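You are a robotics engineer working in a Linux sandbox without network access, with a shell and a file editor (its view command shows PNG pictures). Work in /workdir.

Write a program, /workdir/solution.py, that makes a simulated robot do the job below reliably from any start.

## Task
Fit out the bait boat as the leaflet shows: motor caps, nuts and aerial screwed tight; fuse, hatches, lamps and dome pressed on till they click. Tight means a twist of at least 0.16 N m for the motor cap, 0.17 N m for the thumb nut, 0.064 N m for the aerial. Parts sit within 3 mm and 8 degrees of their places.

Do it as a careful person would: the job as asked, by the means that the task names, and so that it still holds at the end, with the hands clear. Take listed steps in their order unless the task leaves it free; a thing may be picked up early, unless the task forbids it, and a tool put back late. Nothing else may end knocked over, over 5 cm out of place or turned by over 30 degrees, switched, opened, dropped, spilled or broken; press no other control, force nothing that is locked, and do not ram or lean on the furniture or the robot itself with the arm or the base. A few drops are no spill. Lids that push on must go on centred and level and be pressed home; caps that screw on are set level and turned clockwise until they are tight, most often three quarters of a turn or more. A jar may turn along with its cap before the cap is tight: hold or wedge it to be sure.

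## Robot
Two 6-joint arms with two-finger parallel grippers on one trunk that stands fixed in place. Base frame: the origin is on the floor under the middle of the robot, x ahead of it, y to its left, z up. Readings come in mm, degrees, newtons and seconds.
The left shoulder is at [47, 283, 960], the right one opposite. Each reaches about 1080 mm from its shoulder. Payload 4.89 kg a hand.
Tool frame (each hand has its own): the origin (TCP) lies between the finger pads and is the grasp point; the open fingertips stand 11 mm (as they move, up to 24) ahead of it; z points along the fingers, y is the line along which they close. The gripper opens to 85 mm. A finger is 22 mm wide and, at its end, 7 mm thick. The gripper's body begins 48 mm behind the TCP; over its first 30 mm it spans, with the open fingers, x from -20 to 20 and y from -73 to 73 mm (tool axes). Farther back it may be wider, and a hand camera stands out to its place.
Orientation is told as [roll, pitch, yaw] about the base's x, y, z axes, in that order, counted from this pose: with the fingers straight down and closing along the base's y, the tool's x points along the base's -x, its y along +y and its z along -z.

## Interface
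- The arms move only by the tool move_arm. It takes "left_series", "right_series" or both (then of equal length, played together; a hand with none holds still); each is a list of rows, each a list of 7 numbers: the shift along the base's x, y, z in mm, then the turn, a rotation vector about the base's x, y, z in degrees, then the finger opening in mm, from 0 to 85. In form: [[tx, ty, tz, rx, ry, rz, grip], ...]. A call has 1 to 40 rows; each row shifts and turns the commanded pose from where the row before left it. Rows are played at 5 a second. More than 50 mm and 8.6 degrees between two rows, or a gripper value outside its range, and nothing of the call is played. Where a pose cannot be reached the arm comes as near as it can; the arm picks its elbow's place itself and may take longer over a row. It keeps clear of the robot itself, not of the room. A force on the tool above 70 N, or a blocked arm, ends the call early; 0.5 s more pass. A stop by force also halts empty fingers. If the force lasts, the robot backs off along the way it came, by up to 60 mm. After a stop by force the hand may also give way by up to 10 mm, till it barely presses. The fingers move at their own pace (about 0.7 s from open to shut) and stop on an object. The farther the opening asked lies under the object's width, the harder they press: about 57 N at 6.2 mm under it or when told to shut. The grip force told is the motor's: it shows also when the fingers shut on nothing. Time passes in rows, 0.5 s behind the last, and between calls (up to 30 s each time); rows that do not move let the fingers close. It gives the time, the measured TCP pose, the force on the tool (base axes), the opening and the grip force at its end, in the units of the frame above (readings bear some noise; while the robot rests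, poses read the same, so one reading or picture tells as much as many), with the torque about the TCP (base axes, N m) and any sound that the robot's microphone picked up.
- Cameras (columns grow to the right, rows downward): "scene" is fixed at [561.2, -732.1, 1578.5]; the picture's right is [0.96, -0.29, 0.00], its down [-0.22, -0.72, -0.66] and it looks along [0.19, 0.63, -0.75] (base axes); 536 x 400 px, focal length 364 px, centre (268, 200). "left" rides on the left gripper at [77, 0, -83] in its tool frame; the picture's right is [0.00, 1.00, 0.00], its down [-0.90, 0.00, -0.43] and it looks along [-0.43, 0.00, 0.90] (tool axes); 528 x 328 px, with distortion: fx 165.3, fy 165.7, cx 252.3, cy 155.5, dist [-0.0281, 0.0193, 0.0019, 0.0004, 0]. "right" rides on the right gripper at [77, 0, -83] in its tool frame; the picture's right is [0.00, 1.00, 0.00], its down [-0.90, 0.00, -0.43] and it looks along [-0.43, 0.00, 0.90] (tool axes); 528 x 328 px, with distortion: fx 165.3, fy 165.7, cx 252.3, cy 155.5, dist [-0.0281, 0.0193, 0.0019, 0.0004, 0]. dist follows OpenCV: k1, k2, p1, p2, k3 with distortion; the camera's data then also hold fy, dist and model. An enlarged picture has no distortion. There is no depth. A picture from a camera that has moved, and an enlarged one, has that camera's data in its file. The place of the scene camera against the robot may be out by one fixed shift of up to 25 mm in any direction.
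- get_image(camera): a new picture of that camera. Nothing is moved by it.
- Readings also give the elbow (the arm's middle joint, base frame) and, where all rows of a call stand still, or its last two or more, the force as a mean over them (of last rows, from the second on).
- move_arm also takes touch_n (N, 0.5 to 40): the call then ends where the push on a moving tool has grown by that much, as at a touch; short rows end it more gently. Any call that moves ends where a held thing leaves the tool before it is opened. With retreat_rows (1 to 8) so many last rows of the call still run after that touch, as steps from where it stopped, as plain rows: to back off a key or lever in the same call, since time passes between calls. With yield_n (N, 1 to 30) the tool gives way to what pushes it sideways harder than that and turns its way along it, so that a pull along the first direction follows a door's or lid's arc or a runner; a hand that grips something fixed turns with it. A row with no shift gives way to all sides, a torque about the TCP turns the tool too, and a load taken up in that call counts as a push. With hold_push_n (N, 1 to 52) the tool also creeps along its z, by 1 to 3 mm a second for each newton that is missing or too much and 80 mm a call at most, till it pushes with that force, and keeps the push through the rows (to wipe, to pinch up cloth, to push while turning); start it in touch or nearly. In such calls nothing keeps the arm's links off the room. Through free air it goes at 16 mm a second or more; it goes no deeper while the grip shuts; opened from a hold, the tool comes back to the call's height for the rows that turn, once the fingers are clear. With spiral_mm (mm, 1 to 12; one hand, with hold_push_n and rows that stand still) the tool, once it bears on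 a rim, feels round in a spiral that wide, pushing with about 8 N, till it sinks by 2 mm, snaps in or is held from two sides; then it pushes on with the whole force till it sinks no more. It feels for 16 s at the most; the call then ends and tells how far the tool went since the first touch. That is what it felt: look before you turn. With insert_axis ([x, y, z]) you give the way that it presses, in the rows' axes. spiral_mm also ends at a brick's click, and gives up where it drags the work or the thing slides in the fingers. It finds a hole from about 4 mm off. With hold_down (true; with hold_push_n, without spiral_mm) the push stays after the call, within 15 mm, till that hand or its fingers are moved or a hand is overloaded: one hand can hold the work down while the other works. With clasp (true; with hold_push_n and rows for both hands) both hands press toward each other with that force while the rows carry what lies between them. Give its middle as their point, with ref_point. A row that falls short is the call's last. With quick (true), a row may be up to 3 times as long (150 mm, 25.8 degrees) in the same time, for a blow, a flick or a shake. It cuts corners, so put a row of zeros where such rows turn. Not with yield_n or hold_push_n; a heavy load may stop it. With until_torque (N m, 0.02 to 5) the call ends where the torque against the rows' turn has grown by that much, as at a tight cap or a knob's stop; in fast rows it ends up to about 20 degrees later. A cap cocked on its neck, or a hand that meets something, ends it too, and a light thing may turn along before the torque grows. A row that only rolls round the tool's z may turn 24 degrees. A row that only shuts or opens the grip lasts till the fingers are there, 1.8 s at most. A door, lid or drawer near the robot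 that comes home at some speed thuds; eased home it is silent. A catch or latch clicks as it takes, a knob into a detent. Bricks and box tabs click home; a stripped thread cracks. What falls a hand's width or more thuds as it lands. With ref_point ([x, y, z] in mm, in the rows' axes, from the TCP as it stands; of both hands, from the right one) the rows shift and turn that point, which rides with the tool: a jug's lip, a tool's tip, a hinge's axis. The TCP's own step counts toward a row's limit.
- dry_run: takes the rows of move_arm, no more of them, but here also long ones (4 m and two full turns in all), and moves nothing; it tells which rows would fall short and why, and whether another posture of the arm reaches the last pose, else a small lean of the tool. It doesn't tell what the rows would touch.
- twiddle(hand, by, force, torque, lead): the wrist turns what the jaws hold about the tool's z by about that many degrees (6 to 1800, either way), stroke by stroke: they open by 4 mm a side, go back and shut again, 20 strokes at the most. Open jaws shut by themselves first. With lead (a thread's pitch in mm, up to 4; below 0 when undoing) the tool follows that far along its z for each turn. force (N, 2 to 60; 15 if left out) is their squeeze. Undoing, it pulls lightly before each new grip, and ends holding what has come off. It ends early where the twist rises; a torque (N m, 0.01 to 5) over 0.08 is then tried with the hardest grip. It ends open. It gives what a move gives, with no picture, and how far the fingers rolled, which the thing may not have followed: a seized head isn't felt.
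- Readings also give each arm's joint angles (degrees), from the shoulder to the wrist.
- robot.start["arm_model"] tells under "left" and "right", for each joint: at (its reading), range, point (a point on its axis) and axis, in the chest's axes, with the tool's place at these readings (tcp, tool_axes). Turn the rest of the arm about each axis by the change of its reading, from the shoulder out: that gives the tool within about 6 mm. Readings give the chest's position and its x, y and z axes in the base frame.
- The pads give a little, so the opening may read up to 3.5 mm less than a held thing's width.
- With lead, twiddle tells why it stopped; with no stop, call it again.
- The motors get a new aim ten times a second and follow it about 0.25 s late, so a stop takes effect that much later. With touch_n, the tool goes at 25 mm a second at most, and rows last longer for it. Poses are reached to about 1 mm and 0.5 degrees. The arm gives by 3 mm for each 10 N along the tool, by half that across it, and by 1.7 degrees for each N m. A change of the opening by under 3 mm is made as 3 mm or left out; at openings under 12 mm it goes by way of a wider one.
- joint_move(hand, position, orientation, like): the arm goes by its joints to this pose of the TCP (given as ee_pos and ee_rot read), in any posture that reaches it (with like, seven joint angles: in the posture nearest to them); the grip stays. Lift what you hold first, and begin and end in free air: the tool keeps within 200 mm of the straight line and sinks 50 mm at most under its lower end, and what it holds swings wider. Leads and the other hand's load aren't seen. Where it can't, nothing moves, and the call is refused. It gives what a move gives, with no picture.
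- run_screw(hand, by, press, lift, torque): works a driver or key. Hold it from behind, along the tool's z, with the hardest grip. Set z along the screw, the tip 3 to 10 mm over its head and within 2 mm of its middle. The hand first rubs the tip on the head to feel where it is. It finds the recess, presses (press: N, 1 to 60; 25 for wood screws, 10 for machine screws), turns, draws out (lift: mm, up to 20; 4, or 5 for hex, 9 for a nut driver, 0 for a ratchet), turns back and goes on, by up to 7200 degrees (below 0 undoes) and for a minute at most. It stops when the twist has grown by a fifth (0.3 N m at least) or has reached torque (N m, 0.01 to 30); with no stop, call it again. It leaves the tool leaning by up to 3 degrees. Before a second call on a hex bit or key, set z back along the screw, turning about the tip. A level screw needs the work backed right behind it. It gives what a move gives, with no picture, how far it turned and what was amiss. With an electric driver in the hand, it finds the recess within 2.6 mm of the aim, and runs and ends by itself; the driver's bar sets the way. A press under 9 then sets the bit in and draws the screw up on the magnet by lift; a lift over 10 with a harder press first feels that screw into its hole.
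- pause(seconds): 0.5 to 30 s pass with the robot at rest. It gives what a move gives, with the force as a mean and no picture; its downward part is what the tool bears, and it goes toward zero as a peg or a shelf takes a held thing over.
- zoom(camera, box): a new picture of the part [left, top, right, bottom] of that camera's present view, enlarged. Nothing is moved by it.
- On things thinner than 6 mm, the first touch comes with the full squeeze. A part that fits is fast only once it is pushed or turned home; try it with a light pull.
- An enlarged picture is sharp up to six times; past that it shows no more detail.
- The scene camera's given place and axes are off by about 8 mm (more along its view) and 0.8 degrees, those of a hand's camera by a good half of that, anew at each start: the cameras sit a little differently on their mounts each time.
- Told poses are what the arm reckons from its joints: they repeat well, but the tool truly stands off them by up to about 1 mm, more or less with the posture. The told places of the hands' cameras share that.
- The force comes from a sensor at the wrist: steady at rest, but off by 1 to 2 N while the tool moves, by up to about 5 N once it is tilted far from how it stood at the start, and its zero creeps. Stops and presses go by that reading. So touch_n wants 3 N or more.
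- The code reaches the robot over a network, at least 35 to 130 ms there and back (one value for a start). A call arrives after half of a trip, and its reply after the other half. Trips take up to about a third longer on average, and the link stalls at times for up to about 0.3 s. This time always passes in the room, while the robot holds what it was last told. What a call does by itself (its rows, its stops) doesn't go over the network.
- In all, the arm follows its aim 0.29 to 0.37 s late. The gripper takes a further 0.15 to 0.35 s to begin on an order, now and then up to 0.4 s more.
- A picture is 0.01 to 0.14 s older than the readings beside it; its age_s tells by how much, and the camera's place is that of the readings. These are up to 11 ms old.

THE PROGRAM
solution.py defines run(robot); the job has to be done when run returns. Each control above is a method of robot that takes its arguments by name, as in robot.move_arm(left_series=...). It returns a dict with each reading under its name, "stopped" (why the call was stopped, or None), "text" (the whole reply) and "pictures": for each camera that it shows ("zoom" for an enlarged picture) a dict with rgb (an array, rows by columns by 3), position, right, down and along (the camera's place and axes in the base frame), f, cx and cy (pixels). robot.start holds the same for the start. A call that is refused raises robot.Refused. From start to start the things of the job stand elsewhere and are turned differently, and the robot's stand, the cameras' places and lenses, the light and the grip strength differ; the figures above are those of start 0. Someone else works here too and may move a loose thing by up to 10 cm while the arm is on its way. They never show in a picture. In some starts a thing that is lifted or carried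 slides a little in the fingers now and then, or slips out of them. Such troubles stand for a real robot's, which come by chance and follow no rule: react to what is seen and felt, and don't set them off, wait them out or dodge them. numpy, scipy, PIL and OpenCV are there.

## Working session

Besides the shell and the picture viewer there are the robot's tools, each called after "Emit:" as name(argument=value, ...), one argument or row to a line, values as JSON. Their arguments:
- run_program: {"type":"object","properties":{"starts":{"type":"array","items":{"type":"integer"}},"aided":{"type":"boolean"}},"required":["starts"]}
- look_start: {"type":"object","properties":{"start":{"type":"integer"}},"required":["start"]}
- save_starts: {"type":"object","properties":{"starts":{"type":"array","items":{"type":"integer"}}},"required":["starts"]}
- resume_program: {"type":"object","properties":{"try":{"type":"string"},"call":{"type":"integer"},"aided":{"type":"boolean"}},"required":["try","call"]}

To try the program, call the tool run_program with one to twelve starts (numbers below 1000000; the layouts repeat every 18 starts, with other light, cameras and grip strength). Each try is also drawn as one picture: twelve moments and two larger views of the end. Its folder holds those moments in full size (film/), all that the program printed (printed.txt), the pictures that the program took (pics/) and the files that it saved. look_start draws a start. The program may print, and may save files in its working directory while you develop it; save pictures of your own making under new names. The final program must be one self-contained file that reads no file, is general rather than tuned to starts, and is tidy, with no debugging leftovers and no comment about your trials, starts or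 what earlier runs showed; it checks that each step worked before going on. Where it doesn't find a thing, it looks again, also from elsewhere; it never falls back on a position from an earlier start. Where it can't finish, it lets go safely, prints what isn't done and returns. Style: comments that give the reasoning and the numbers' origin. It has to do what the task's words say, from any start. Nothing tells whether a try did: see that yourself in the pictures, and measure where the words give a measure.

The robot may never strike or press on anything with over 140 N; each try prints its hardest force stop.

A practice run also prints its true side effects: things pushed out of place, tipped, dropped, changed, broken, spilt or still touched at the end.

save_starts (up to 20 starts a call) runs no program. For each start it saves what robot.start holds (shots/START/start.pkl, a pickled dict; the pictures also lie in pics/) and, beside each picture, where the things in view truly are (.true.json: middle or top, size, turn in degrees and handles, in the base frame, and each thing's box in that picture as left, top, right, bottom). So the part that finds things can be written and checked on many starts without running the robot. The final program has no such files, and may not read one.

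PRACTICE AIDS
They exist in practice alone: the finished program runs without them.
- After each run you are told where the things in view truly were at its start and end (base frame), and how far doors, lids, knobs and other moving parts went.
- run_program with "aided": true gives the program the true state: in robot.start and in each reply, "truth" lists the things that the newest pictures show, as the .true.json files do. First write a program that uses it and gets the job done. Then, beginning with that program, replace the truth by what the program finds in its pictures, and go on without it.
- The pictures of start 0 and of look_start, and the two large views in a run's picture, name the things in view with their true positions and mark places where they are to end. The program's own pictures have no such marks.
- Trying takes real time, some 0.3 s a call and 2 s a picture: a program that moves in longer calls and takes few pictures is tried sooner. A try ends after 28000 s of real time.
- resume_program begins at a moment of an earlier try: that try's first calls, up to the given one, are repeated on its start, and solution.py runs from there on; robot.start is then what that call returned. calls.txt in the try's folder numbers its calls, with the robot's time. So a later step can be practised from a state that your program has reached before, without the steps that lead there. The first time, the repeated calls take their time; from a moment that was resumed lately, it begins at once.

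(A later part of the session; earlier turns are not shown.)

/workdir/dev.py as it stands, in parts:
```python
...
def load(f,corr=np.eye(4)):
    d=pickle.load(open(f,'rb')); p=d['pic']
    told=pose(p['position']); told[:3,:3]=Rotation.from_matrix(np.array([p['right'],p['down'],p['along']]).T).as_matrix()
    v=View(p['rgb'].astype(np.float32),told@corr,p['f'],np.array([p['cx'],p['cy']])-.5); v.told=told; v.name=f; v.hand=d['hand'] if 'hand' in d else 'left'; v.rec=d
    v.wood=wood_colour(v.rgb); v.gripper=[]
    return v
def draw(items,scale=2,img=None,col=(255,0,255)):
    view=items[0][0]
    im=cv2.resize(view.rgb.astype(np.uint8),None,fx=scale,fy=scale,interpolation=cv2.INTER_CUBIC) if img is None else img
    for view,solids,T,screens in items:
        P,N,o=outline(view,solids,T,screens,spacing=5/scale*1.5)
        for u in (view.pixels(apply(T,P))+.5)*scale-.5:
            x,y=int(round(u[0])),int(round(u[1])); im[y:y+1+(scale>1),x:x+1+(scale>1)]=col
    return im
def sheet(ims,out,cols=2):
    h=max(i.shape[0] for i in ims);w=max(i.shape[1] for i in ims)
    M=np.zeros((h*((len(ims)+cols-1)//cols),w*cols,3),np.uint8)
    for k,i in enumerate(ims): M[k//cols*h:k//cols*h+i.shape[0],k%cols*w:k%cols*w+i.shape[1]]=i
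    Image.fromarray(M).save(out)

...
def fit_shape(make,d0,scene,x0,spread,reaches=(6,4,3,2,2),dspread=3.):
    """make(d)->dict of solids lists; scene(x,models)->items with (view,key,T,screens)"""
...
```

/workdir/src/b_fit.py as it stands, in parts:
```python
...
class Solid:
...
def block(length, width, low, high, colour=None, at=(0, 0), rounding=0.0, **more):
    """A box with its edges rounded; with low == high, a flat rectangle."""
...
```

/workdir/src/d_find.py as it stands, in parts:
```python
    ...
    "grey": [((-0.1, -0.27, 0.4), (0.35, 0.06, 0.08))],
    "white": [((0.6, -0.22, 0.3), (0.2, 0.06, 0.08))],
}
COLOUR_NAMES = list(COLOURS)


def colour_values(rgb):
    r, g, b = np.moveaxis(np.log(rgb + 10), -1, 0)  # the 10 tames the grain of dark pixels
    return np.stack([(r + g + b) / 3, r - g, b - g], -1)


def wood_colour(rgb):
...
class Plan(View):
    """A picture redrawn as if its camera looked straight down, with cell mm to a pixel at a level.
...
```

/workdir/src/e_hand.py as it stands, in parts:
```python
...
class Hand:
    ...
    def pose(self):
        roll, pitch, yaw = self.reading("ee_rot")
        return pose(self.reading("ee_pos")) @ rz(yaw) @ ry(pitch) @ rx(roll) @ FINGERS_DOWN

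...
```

```bash
cd /workdir; python3 - <<'E'
s=open('src/d_find.py').read()
s=s.replace('''(0.2, 0.06, 0.08))],
''','''(0.2, 0.06, 0.08))],
    "cream": [((0.5, -0.15, 0.12), (0.2, 0.05, 0.08))],
    "pine": [((0.35, -0.03, -0.03), (0.12, 0.04, 0.05))],
    "brass": [((-0.4, 0.1, -0.6), (0.4, 0.1, 0.25))],
    "yellow": [((-0.2, -0.05, -0.9), (0.4, 0.08, 0.25))],
    "orange": [((0, 0.45, -0.5), (0.3, 0.15, 0.25))],
    "red": [((-0.3, 1.1, 0.3), (0.3, 0.35, 0.2))],
    "green": [((-0.4, -1.1, -0.4), (0.3, 0.3, 0.25))],
    "blue": [((-0.2, -0.65, 1.0), (0.35, 0.15, 0.2))],
''')
open('src/d_find.py','w').write(s)
E
python3 t7.py
```

```text
20 0.43 [710.17 -29.92 832.  ] -90.0 
    left [-2.38 -2.87 -6.07 -0.05 -0.1  -0.01] [0.54 0.71 0.43] H [715.98 -25.97 832.12] -89.97 0.96 pads [-1.22 -0.25 -0.65] 0.58
    right [1.77 3.57 1.97 0.25 0.25 0.12] [0.56 0.78 0.47] H [715.82 -24.89 832.15] -90.05 0.93 pads [-0.62  0.54 -1.29] 0.59  t 2.2
21 0.59 [770.    24.93 832.  ] -90.0 
    left [-0.26 -1.24 -1.66 -0.49 -0.3   0.09] [0.59 0.64 0.48] H [765.06  24.54 833.48] -90.03 0.94 pads [-0.83  0.36 -1.38] 0.55
    right [-0.83 -2.05 -2.45 -0.07 -0.06 -0.17] [0.54 0.66 0.42] H [763.8   24.54 832.71] -90.02 0.95 pads [-0.2   0.96 -1.83] 0.56  t 2.2
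22 0.53 [770.   134.62 832.  ] -90.0 
    left [ 3.9   1.25  0.2  -0.39  0.05  0.57] [0.52 0.79 0.52] H [765.23 125.2  832.39] -90.07 0.91 pads [-1.28 -0.47  0.55] 0.56
    right [ 4.65 -1.77 11.27  0.58  0.47 -0.32] [0.43 0.74 0.46] H [764.26 125.38 831.24] -90.03 0.97 pads [-0.95  0.2   1.06] 0.7  t 2.2
23 0.51 [710.17 -24.93 832.  ] -90.0 
    left [ 1.3  -4.05  1.56 -0.28 -0.17  0.36] [0.55 0.71 0.43] H [715.   -25.43 833.24] -89.99 0.95 pads [-1.56 -0.13 -0.6 ] 0.68
    right [-0.89  1.05  1.23  0.05 -0.56 -0.06] [0.51 0.72 0.44] H [715.3  -23.58 833.08] -89.92 0.96 pads [-2.04  0.35 -0.73] 0.65  t 2.1
24 0.43 [650.34  24.93 832.  ] -90.0 
    left [-8.47 -0.5  -8.35 -0.39  1.21 -0.52] [0.8  1.11 1.01] H [655.4   27.19 836.31] -89.19 0.48 pads [ 0.36 -0.17  0.39] 0.24
    right [-4.82  1.13 -0.76 -0.8   0.01  0.01] [0.73 0.86 0.65] H [663.91  25.41 834.3 ] -89.62 0.75 pads [-0.13  0.33  0.05] 0.7  t 2.3
25 0.49 [720.14 -24.93 832.  ] -90.0 
    left [-1.26  3.23  2.75 -0.22 -0.03 -0.53] [0.54 0.72 0.47] H [715.62 -24.25 833.17] -89.95 0.94 pads [-1.01 -0.03 -1.06] 0.58
    right [ 3.13  7.76 -5.49 -0.3   0.35  0.32] [0.53 0.73 0.44] H [715.8  -23.61 832.26] -90.03 0.97 pads [-0.05  0.56 -0.7 ] 0.61  t 2.3
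26 0.56 [765.01 -24.93 832.  ] -90.0 
    left [ 1.03 -0.91  2.88 -0.17 -0.22 -0.56] [0.5  0.63 0.4 ] H [764.7  -24.4  833.56] -89.97 0.97 pads [ 0.3  -0.09 -1.56] 0.64
    right [-5.22 -4.14 -3.85  0.2  -0.36 -0.5 ] [0.55 0.67 0.42] H [764.72 -25.68 833.  ] -90.04 0.96 pads [-1.11 -0.01 -0.41] 0.57  t 2.2
27 0.58 [715.15  84.76 832.  ] -90.0 
    left [ 0.86  2.14  7.98  0.15  0.32 -0.2 ] [0.47 0.71 0.45] H [715.94  75.82 832.49] -89.92 0.97 pads [-1.35 -0.13 -1.86] 0.61
    right [ 3.22  3.59  3.92 -0.19  0.37  0.27] [0.57 0.82 0.47] H [715.41  75.94 832.73] -90.04 0.93 pads [-0.1   0.07 -1.34] 0.63  t 2.2
28 0.69 [814.87  79.77 832.  ] -90.0 
    left [0.2  1.01 4.95 0.16 0.28 0.27] [0.49 0.61 0.42] H [816.51  75.55 833.76] -89.97 0.95 pads [-0.4   0.64 -0.7 ] 0.64
    right [-0.07  6.43  0.83 -0.5  -0.2   0.26] [0.48 0.66 0.42] H [814.93  75.76 831.85] -89.92 0.96 pads [-0.88  0.16  0.28] 0.62  t 2.2
29 0.4 [665.3  -79.77 832.  ] -90.0 
    left [-1.17  1.34 -4.1  -0.24 -0.22 -0.06] [0.58 0.75 0.56] H [666.51 -75.29 831.44] -89.89 0.93 pads [-0.93 -0.66  0.34] 0.61
    right [-3.19 -0.27 -3.21 -0.08 -0.01  0.33] [0.41 0.71 0.46] H [665.66 -74.08 834.62] -89.96 0.97 pads [-1.46  0.46 -2.84] 0.68  t 2.2
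30 0.56 [715.15  34.9  832.  ] -90.0 
    left [ 3.87 -1.79  3.72 -0.56  0.2   0.08] [0.53 0.7  0.49] H [715.85  24.84 833.61] -90.0 0.95 pads [-0.62 -0.33 -1.42] 0.6
    right [-1.75 -0.69 -0.54  0.29  0.38 -0.41] [0.59 0.75 0.47] H [715.23  26.24 832.37] -89.99 0.93 pads [-1.43  1.43 -1.23] 0.58  t 2.2
31 0.47 [660.31  24.93 832.  ] -90.0 
    left [-0.89 -4.77  5.34 -0.51  0.14 -0.25] [0.42 0.63 0.46] H [664.55  23.92 832.88] -89.96 0.97 pads [-0.07 -0.81 -0.7 ] 0.61
    right [ 1.92 -3.92 -0.67 -0.17  0.31 -0.04] [0.45 0.63 0.45] H [665.68  24.2  833.61] -90.01 0.97 pads [-0.76 -1.24 -1.27] 0.67  t 2.1
```

```bash
cd /workdir; cat > t8.py <<'E'
exec(open('dev.py').read())
cal=pickle.load(open('cal10.pkl','rb'))
def mk(d):
    t=d['t']; r=d['r']; hw=d['hw']
    edge=[(s*(hw-r+r*np.cos(a)),t-r+r*np.sin(a)) for s in(-1,1) for a in np.radians([0,22,45,68,90])]+[(-hw,d['b']),(hw,d['b'])]
    return {'p':[Solid([(x,s*y,z) for x,z in edge for y in (d['yi'],d['yo'])]) for s in(-1,1)]+[Solid([(hw+.01,s*y,z) for y in (d['yi']+d['f'],d['yo']) for z in (d['b'],t-r)]) for s in(-1,1)]+[block(18,7,t-42,t-5,at=(0,s*(52.6)),outline=False) for s in(-1,1)]}
L=[]
for st in cal:
    for h in SIDE:
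        if st==24: continue
        F=load(f'runs/010_start{st}/{h}_f.pkl'); L.append((F,inv(inv(F.rec['tool'])@F.told@cal[st][h][0])))
def scene(x,M): return [(F,'p',T@pose(x[3*i:3*i+3]),()) for i,(F,T) in enumerate(L)]
d,x=fit_shape(mk,dict(t=11.4,r=4.8,hw=11.1,b=-26,yi=42.6,yo=50,f=1),scene,np.zeros(3*len(L)),[.6]*3*len(L),reaches=(8,6,4,3,2,2)); print(x.reshape(-1,3).mean(0),x.reshape(-1,3).std(0))
it=scene(x,None); ims=[]
for k in (0,5,9,14):
    F,_,T,_=it[k]; F.rgb=np.clip(F.rgb*1.5,0,255); ims.append(draw([(F,mk(d)['p'],T,())],2)[100:500])
sheet(ims,'v/a.png',2)
E
python3 t8.py
```

```text
share 0.901995 med 0.1265789168421897
t=9.76(0.22), r=4.86(0.17), hw=10.94(0.04), b=-27.61(0.16), yi=42.60(0.07), yo=49.22(0.09), f=1.52(0.04)
[-0.01  0.19 -0.01] [0.51 0.6  0.81]
```

View /workdir/v/a.png

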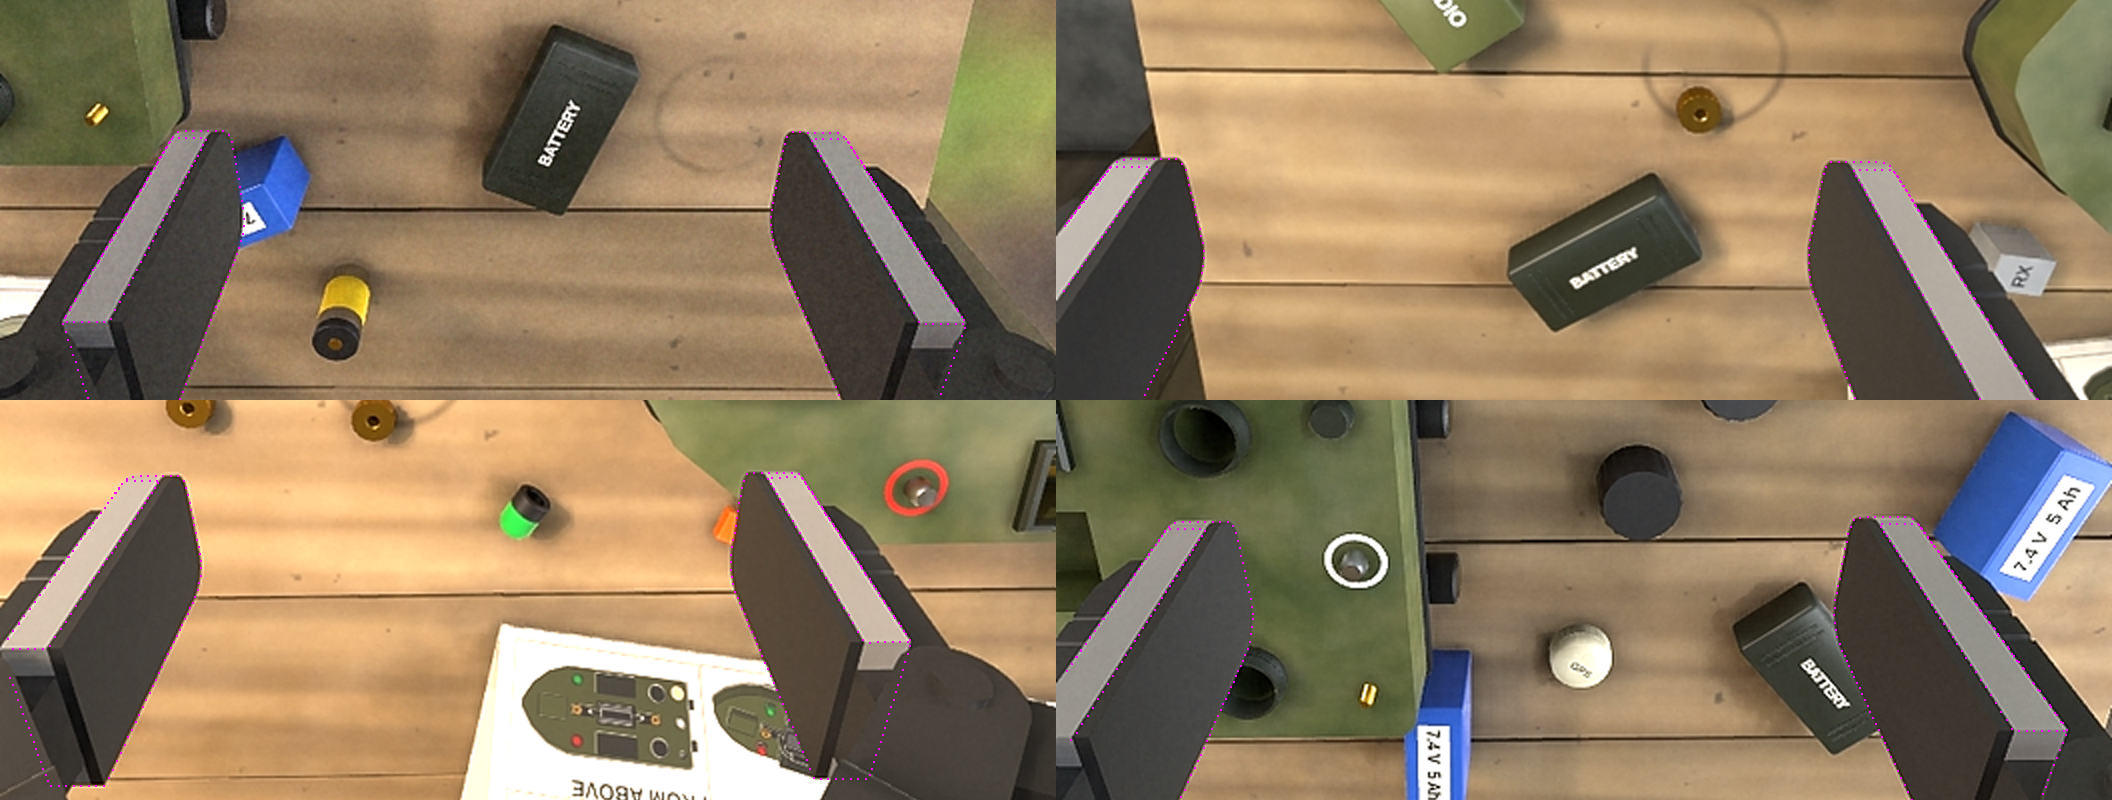

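```bash
cd /workdir; cat > t9.py <<'E'
exec(open('dev.py').read())
cal=pickle.load(open('cal10.pkl','rb'))
ims=[]
for st,names in ((29,['right_s1','left_c1','left_c0']),(22,['left_s1','left_c0','right_s1'])):
    for n in names:
        h=n.split('_')[0]; v=load(f'runs/010_start{st}/{n}.pkl',cal[st][h][0]); H=cal[st][h][1]
        if v.wood is None: v.wood=np.zeros(3)
        P=Plan(v,H[:2,3]+[250,0],400,740,2); im=P.rgb.astype(np.uint8)
        im[::50,::2]=255; im[::2,::50]=255; ims.append(im)
sheet(ims,'v/a.png',3)
for st in (22,29,28):
    s=pickle.load(open(f'shots/{st%18}/start.pkl','rb'))['pictures']['scene']; print({k:s[k] for k in s if k!='rgb'})
E
python3 t9.py
```

```text
{'position': array([ 440.8,  312.9, 1888.2]), 'right': array([-0.81, -0.59,  0.  ]), 'down': array([-0.57,  0.78, -0.25]), 'along': array([ 0.15, -0.21, -0.97]), 'f': 439.6, 'cx': 268.0, 'cy': 200.0, 'age_s': 0.031}
{'position': array([   82.5, -1040.8,  2310.4]), 'right': array([ 0.85, -0.53,  0.  ]), 'down': array([-0.44, -0.7 , -0.56]), 'along': array([ 0.3 ,  0.48, -0.83]), 'f': 549.5, 'cx': 268.0, 'cy': 200.0, 'age_s': 0.08}
{'position': array([ 562.9,  362.9, 1892.6]), 'right': array([-0.83, -0.56,  0.  ]), 'down': array([-0.54,  0.79, -0.28]), 'along': array([ 0.16, -0.23, -0.96]), 'f': 446.3, 'cx': 268.0, 'cy': 200.0, 'age_s': 0.07}
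```

View /workdir/v/a.png

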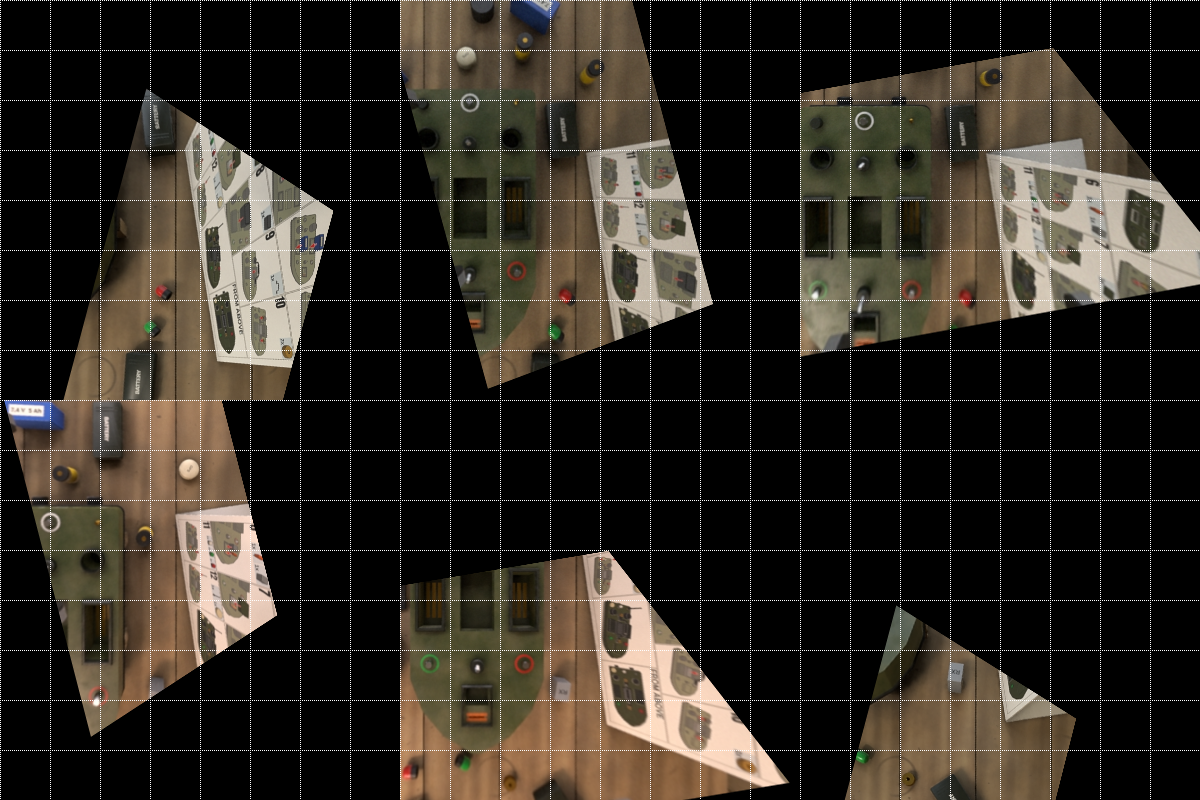

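```bash
cd /workdir && ls && cat src/a_geom.py src/b_fit.py
```

```text
__pycache__
base0.py
cal1.pkl
cal10.pkl
cal2.pkl
cal3.pkl
dev.py
ex.py
kin.py
mont.py
pics
runs
shots
solution.py
src
start0
t1.py
t2.py
t3.py
t4.py
t5.py
t6.py
t7.py
t8.py
t9.py
v
import itertools

import cv2
import numpy as np
from scipy.spatial import ConvexHull
from scipy.spatial.transform import Rotation

# ----------------------------------------------------------------------------------------------
# Poses and arm geometry.  A pose is a 4 x 4 matrix; lengths are mm, angles degrees.
# ----------------------------------------------------------------------------------------------
UP = np.array([0.0, 0.0, 1.0])
SIDE = {"left": 1, "right": -1}


def pose(at=(0, 0, 0), turn=(0, 0, 0)):
    """The pose with this origin and this rotation vector."""
    T = np.eye(4)
    T[:3, :3] = cv2.Rodrigues(np.radians(np.asarray(turn, float)))[0]
    T[:3, 3] = at
    return T


def rx(a):
    return pose(turn=(a, 0, 0))


def ry(a):
    return pose(turn=(0, a, 0))


def rz(a):
    return pose(turn=(0, 0, a))


def inv(T):
    out = np.eye(4)
    out[:3, :3] = T[:3, :3].T
    out[:3, 3] = -T[:3, :3].T @ T[:3, 3]
    return out


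def apply(T, points):
    return np.asarray(points, float) @ T[:3, :3].T + T[:3, 3]


def shifted(T, by):
    return pose(by) @ T


def unit(v):
    return np.asarray(v, float) / np.linalg.norm(v)


def turn_between(A, B):
    """The rotation vector, in base axes, that takes A's axes to B's."""
    return np.degrees(Rotation.from_matrix(B[:3, :3] @ A[:3, :3].T).as_rotvec())


def lean(axis):
    """How far a unit vector is off the vertical."""
    return np.degrees(np.arccos(np.clip(axis[2], -1, 1)))


def heading(v):
    return np.degrees(np.arctan2(v[1], v[0]))


FINGERS_DOWN = ry(180)  # the tool's axes at roll = pitch = yaw = 0


def fingertip(opening):
    """How far the fingertips stand ahead of the TCP: they swing on links 57 mm long."""
    return np.sqrt(57 ** 2 - (opening / 2 - 5.6) ** 2) - 32.0


class Posture:
    """Where an arm's joints are for tool poses (n, 4, 4), with the elbow up.

    The lengths are those of the arm model: a vertical first axis at (60, +-420, 960), links of
    425 and 392.2, then offsets of 133.3 sideways, 99.7 across the wrist and 242 to the TCP.
    """

    def __init__(self, hand, tools):
        side = SIDE[hand]
        foot = np.array([60, 420 * side, 960])
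        along = tools[:, :3, 2]
        wrist = tools[:, :3, 3] - 242 * along - foot
        radius = np.maximum(np.hypot(wrist[:, 0], wrist[:, 1]), 134)
        swing = np.arctan2(wrist[:, 1], wrist[:, 0]) + side * np.arcsin(133.3 / radius)
        self.outward = np.c_[np.cos(swing), np.sin(swing), 0 * swing]
        sideways = np.cross(UP, self.outward)
        across = np.cross(along, sideways)
        bend = np.maximum(np.linalg.norm(across, axis=1), 1e-6)
        across = across / bend[:, None]
        forearm_end = wrist - 99.7 * across + side * 133.3 * sideways
        stretch = np.linalg.norm(forearm_end, axis=1)
        self.spare = 425 + 392.2 - stretch
        x = tools[:, :3, 0]
        self.roll = np.degrees(np.arctan2(-(x * np.cross(across, along)).sum(1), -(x * across).sum(1)))
        self.joints = foot + np.stack([wrist, wrist - 99.7 * across, forearm_end - side * 66 * sideways,
                                       forearm_end, forearm_end - 90 * self.outward], 1)
        # Not folded against the trunk, not near the wrist's singular pose, not at the roll's stop (175).
        self.easy = (stretch > 250) & (wrist[:, 0] > 170) & (bend > 0.4) & (np.abs(self.roll) < 170)

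    def reaches(self, spare=3.0):
        return self.easy & (self.spare >= spare)


def blend(hand, A, B, steps):
    """Poses from A to B: the TCP goes straight and the wrist rolls evenly, never past its stop."""
    t = np.arange(1, steps + 1)[:, None] / steps
    z = A[:3, 2] * (1 - t) + B[:3, 2] * t
    z /= np.linalg.norm(z, axis=1)[:, None]
    y = np.cross(z, [-1, 0, 0])
    y /= np.linalg.norm(y, axis=1)[:, None]
    poses = np.tile(np.eye(4), (steps, 1, 1))
    poses[:, :3] = np.stack([np.cross(y, z), y, z, A[:3, 3] * (1 - t) + B[:3, 3] * t], 2)
    first, last = Posture(hand, np.array([A, B])).roll
    missing = first + (last - first) * t[:, 0] - Posture(hand, poses).roll
    return poses @ np.array([rz(-a) for a in missing])


def drawn_in(hand, poses, spare=4.0):
    """The poses, each shifted level toward the shoulder as far as the arm's length demands."""
    poses = poses.copy()
    for _ in range(4):
        posture = Posture(hand, poses)
        poses[:, :3, 3] -= posture.outward * np.maximum(spare - posture.spare, 0)[:, None]
    return poses


# ----------------------------------------------------------------------------------------------
# Shapes.  Every thing is a list of convex solids, whose outlines can be laid over a picture.
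# ----------------------------------------------------------------------------------------------
class Solid:
    def __init__(self, points, colour=None, outline=True, hollow=False):
        self.points = np.asarray(points, float)
        self.colour = colour
        self.outline = outline
        self.hollow = hollow
        self.flat = np.linalg.svd(self.points - self.points.mean(0))[1][2] < 1e-6
        if not self.flat:
            self.planes = np.unique(ConvexHull(self.points).equations.round(5), axis=0)

    def hides(self, eye, points):
        """Which points are hidden from the eye by this solid, shrunk by 0.4 mm to spare its skin."""
        if self.flat or self.hollow:
            return np.zeros(len(points), bool)
        depth = points @ self.planes[:, :3].T + self.planes[:, 3] + 0.4
        rate = (eye - points) @ self.planes[:, :3].T
        t = -depth / np.where(np.abs(rate) < 1e-9, 1e-9, rate)
        enter = np.where(rate < 0, t, 0).max(1)
        leave = np.where(rate >= 0, t, 1).min(1)
        return np.maximum(enter, 0) < np.minimum(leave, 1)


def lathe(profile, colour=None, at=(0, 0), sides=36, **more):
    """A body turned about z from (radius, z) pairs; a single pair gives a flat disc."""
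    a = np.arange(sides) * 2 * np.pi / sides
    rings = [np.c_[at[0] + r * np.cos(a), at[1] + r * np.sin(a), np.full(sides, z)]
             for r, z in profile]
    return Solid(np.vstack(rings), colour, **more)


def block(length, width, low, high, colour=None, at=(0, 0), rounding=0.0, **more):
    """A box with its edges rounded; with low == high, a flat rectangle."""
    ball = [unit(d) for d in itertools.product((0, 1), repeat=3) if any(d)] if rounding else [np.zeros(3)]
    half = np.array([length, width, high - low]) / 2 - rounding
    points = [np.array(s) * (half + rounding * d)
              for s in itertools.product((-1, 1), repeat=3) for d in ball]
    return Solid(np.unique(points, axis=0) + [at[0], at[1], (low + high) / 2], colour, **more)


class View:
    """One picture with the pose of its camera (x right, y down, z along)."""

    def __init__(self, rgb, camera, f, centre):
        self.rgb, self.camera, self.f, self.centre = rgb, camera, f, centre
        self.size = np.array(rgb.shape[1::-1])
        self.eye = camera[:3, 3]

    def pixels(self, in_camera):
        return self.centre + self.f * in_camera[..., :2] / np.maximum(in_camera[..., 2:], 1.0)

    def project(self, points):
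        return self.pixels(apply(inv(self.camera), points))

    def inside(self, pixels, margin=0):
        return ((pixels >= margin) & (pixels <= self.size - 1 - margin)).all(-1)

    def on_level(self, pixels, z):
        """Where the rays through these pixels meet the level z."""
        pixels = np.asarray(pixels, float)
        rays = np.concatenate([(pixels - self.centre) / self.f, np.ones_like(pixels[..., :1])], -1)
        rays = rays @ self.camera[:3, :3].T
        return self.camera[:3, 3] + rays * (z - self.camera[2, 3]) / np.minimum(rays[..., 2:], -1e-3)


def outline(view, solids, in_camera, screens=(), spacing=4.0):
    """Points on the visible outlines of the solids, with their outward normals in the picture.

    in_camera is the pose of the solids in the camera's frame; screens are (solids, pose in the
    camera's frame) of other things that may stand in the way.
    """
    points, normals, owners = [np.zeros((0, 3))], [np.zeros((0, 2))], [np.zeros(0, int)]
    for i, solid in enumerate(solids):
        seen = apply(in_camera, solid.points)
        if not solid.outline or seen[:, 2].min() < 5:
            continue
        uv = view.pixels(seen)
        ring = cv2.convexHull(uv.astype(np.float32), returnPoints=False)[:, 0]
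        step = uv[np.roll(ring, -1)] - uv[ring]
        length = np.maximum(np.linalg.norm(step, axis=1), 1e-9)
        ends = np.cumsum(length)
        along = np.arange(spacing / 2, ends[-1], max(spacing, ends[-1] / 400))
        k = np.searchsorted(ends, along)
        share = (1 - (ends[k] - along) / length[k])[:, None]
        points.append(solid.points[ring[k]] * (1 - share) + solid.points[np.roll(ring, -1)[k]] * share)
        normals.append(step[k][:, ::-1] * [1, -1] / length[k][:, None])
        owners.append(np.full(len(k), i))
    points, normals, owners = map(np.concatenate, (points, normals, owners))
    keep = view.inside(view.pixels(apply(in_camera, points)), 3)
    for group, where in [(solids, in_camera), *screens]:
        eye = inv(where)[:3, 3]
        local = apply(inv(where) @ in_camera, points)
        for solid in group:
            keep[keep] = ~solid.hides(eye, local[keep])
    return points[keep], normals[keep], owners[keep]


def edge_profiles(view, pixels, normals, reach):
    """The contrast across the outline at each point, every half pixel out to +-reach pixels.

    Changes of hue count double, since shadows change only the brightness; the contrast is taken
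    relative to the local brightness, so that edges in the shade count as well.
    """
    offsets = np.arange(-2 * reach - 2, 2 * reach + 3) / 2
    tangents = normals[:, ::-1] * [1, -1]
    strip = 0
    for aside in (-1.3, 0, 1.3):
        at = (pixels + aside * tangents)[:, None] + offsets[None, :, None] * normals[:, None]
        strip = strip + cv2.remap(view.rgb, at.astype(np.float32), None, cv2.INTER_LINEAR,
                                  borderMode=cv2.BORDER_REPLICATE) / 3
    change = strip[:, 4:] - strip[:, :-4]
    grey = change.mean(2, keepdims=True)
    contrast = np.sqrt(grey[..., 0] ** 2 + 4 * ((change - grey) ** 2).sum(2))
    return offsets[2:-2], contrast / np.sqrt(strip.mean((1, 2)) + 15)[:, None] / 10


def nearest_edges(view, pixels, normals, reach):
    """For each point: how far out along its normal the best edge lies, and how clear it is."""
    offsets, contrast = edge_profiles(view, pixels, normals, reach)
    middle = contrast[:, 1:-1]
    peaks = (middle >= contrast[:, :-2]) & (middle > contrast[:, 2:])
    worth = peaks * np.sqrt(middle) * np.exp(-0.5 * (offsets[1:-1] / (0.7 * reach)) ** 2)
    k, rows = worth.argmax(1) + 1, np.arange(len(pixels))
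    a, b, c = contrast[rows, k - 1], contrast[rows, k], contrast[rows, k + 1]
    fine = np.clip(0.5 * (a - c) / np.minimum(a - 2 * b + c, -1e-6), -0.5, 0.5)
    return offsets[k] + fine / 2, np.clip((b - 0.04) / 0.12, 0, 1) * peaks.any(1)


def fit(scene, start, spread, reaches=(8, 5, 3, 2, 2)):
    """Adjust numbers till model outlines lie on the pictures' edges (robust Gauss-Newton).

    scene(x) gives a list of (view, solids, pose in the camera's frame, screens); spread is how
    far each number may be off its start.  Returns the numbers, their uncertainty, and the share
    of the outline that lies within a pixel and a half of a clear edge.
    """
    start, spread = np.array(start, float), np.array(spread, float)
    x, sigma, share = start.copy(), spread.copy(), 0.0
    for reach in reaches:
        nudged = [scene(x + 0.01 * e) for e in np.eye(len(x))]
        slopes, gaps, clear = [], [], []
        for i, (view, solids, in_camera, screens) in enumerate(scene(x)):
            points, normals, _ = outline(view, solids, in_camera, screens)
            if len(points) == 0:
                continue
            pixels = view.pixels(apply(in_camera, points))
            gap, weight = nearest_edges(view, pixels, normals, reach)
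            moved = [view.pixels(apply(other[i][2], points)) - pixels for other in nudged]
            slopes.append(np.array([(m * normals).sum(1) / 0.01 for m in moved]).T)
            gaps.append(gap)
            clear.append(weight)
        if not slopes:
            break
        slopes, gaps, clear = map(np.concatenate, (slopes, gaps, clear))
        step = np.zeros(len(x))
        for width in np.geomspace(1.2 * reach, max(0.3 * reach, 0.8), 6):
            # Neighbouring points share their errors, so each counts as good to 2 pixels only.
            weight = clear / (1 + ((gaps - slopes @ step) / width) ** 2) ** 2 / 2.0 ** 2
            normal = (slopes.T * weight) @ slopes + np.diag(spread ** -2)
            step = np.linalg.solve(normal, (slopes.T * weight) @ gaps - (x - start) / spread ** 2)
        x = x + step
        sigma = np.sqrt(np.diag(np.linalg.inv(normal)))
        share = float(np.mean(clear * (np.abs(gaps - slopes @ step) < 1.5)))
    return x, sigma, share
```

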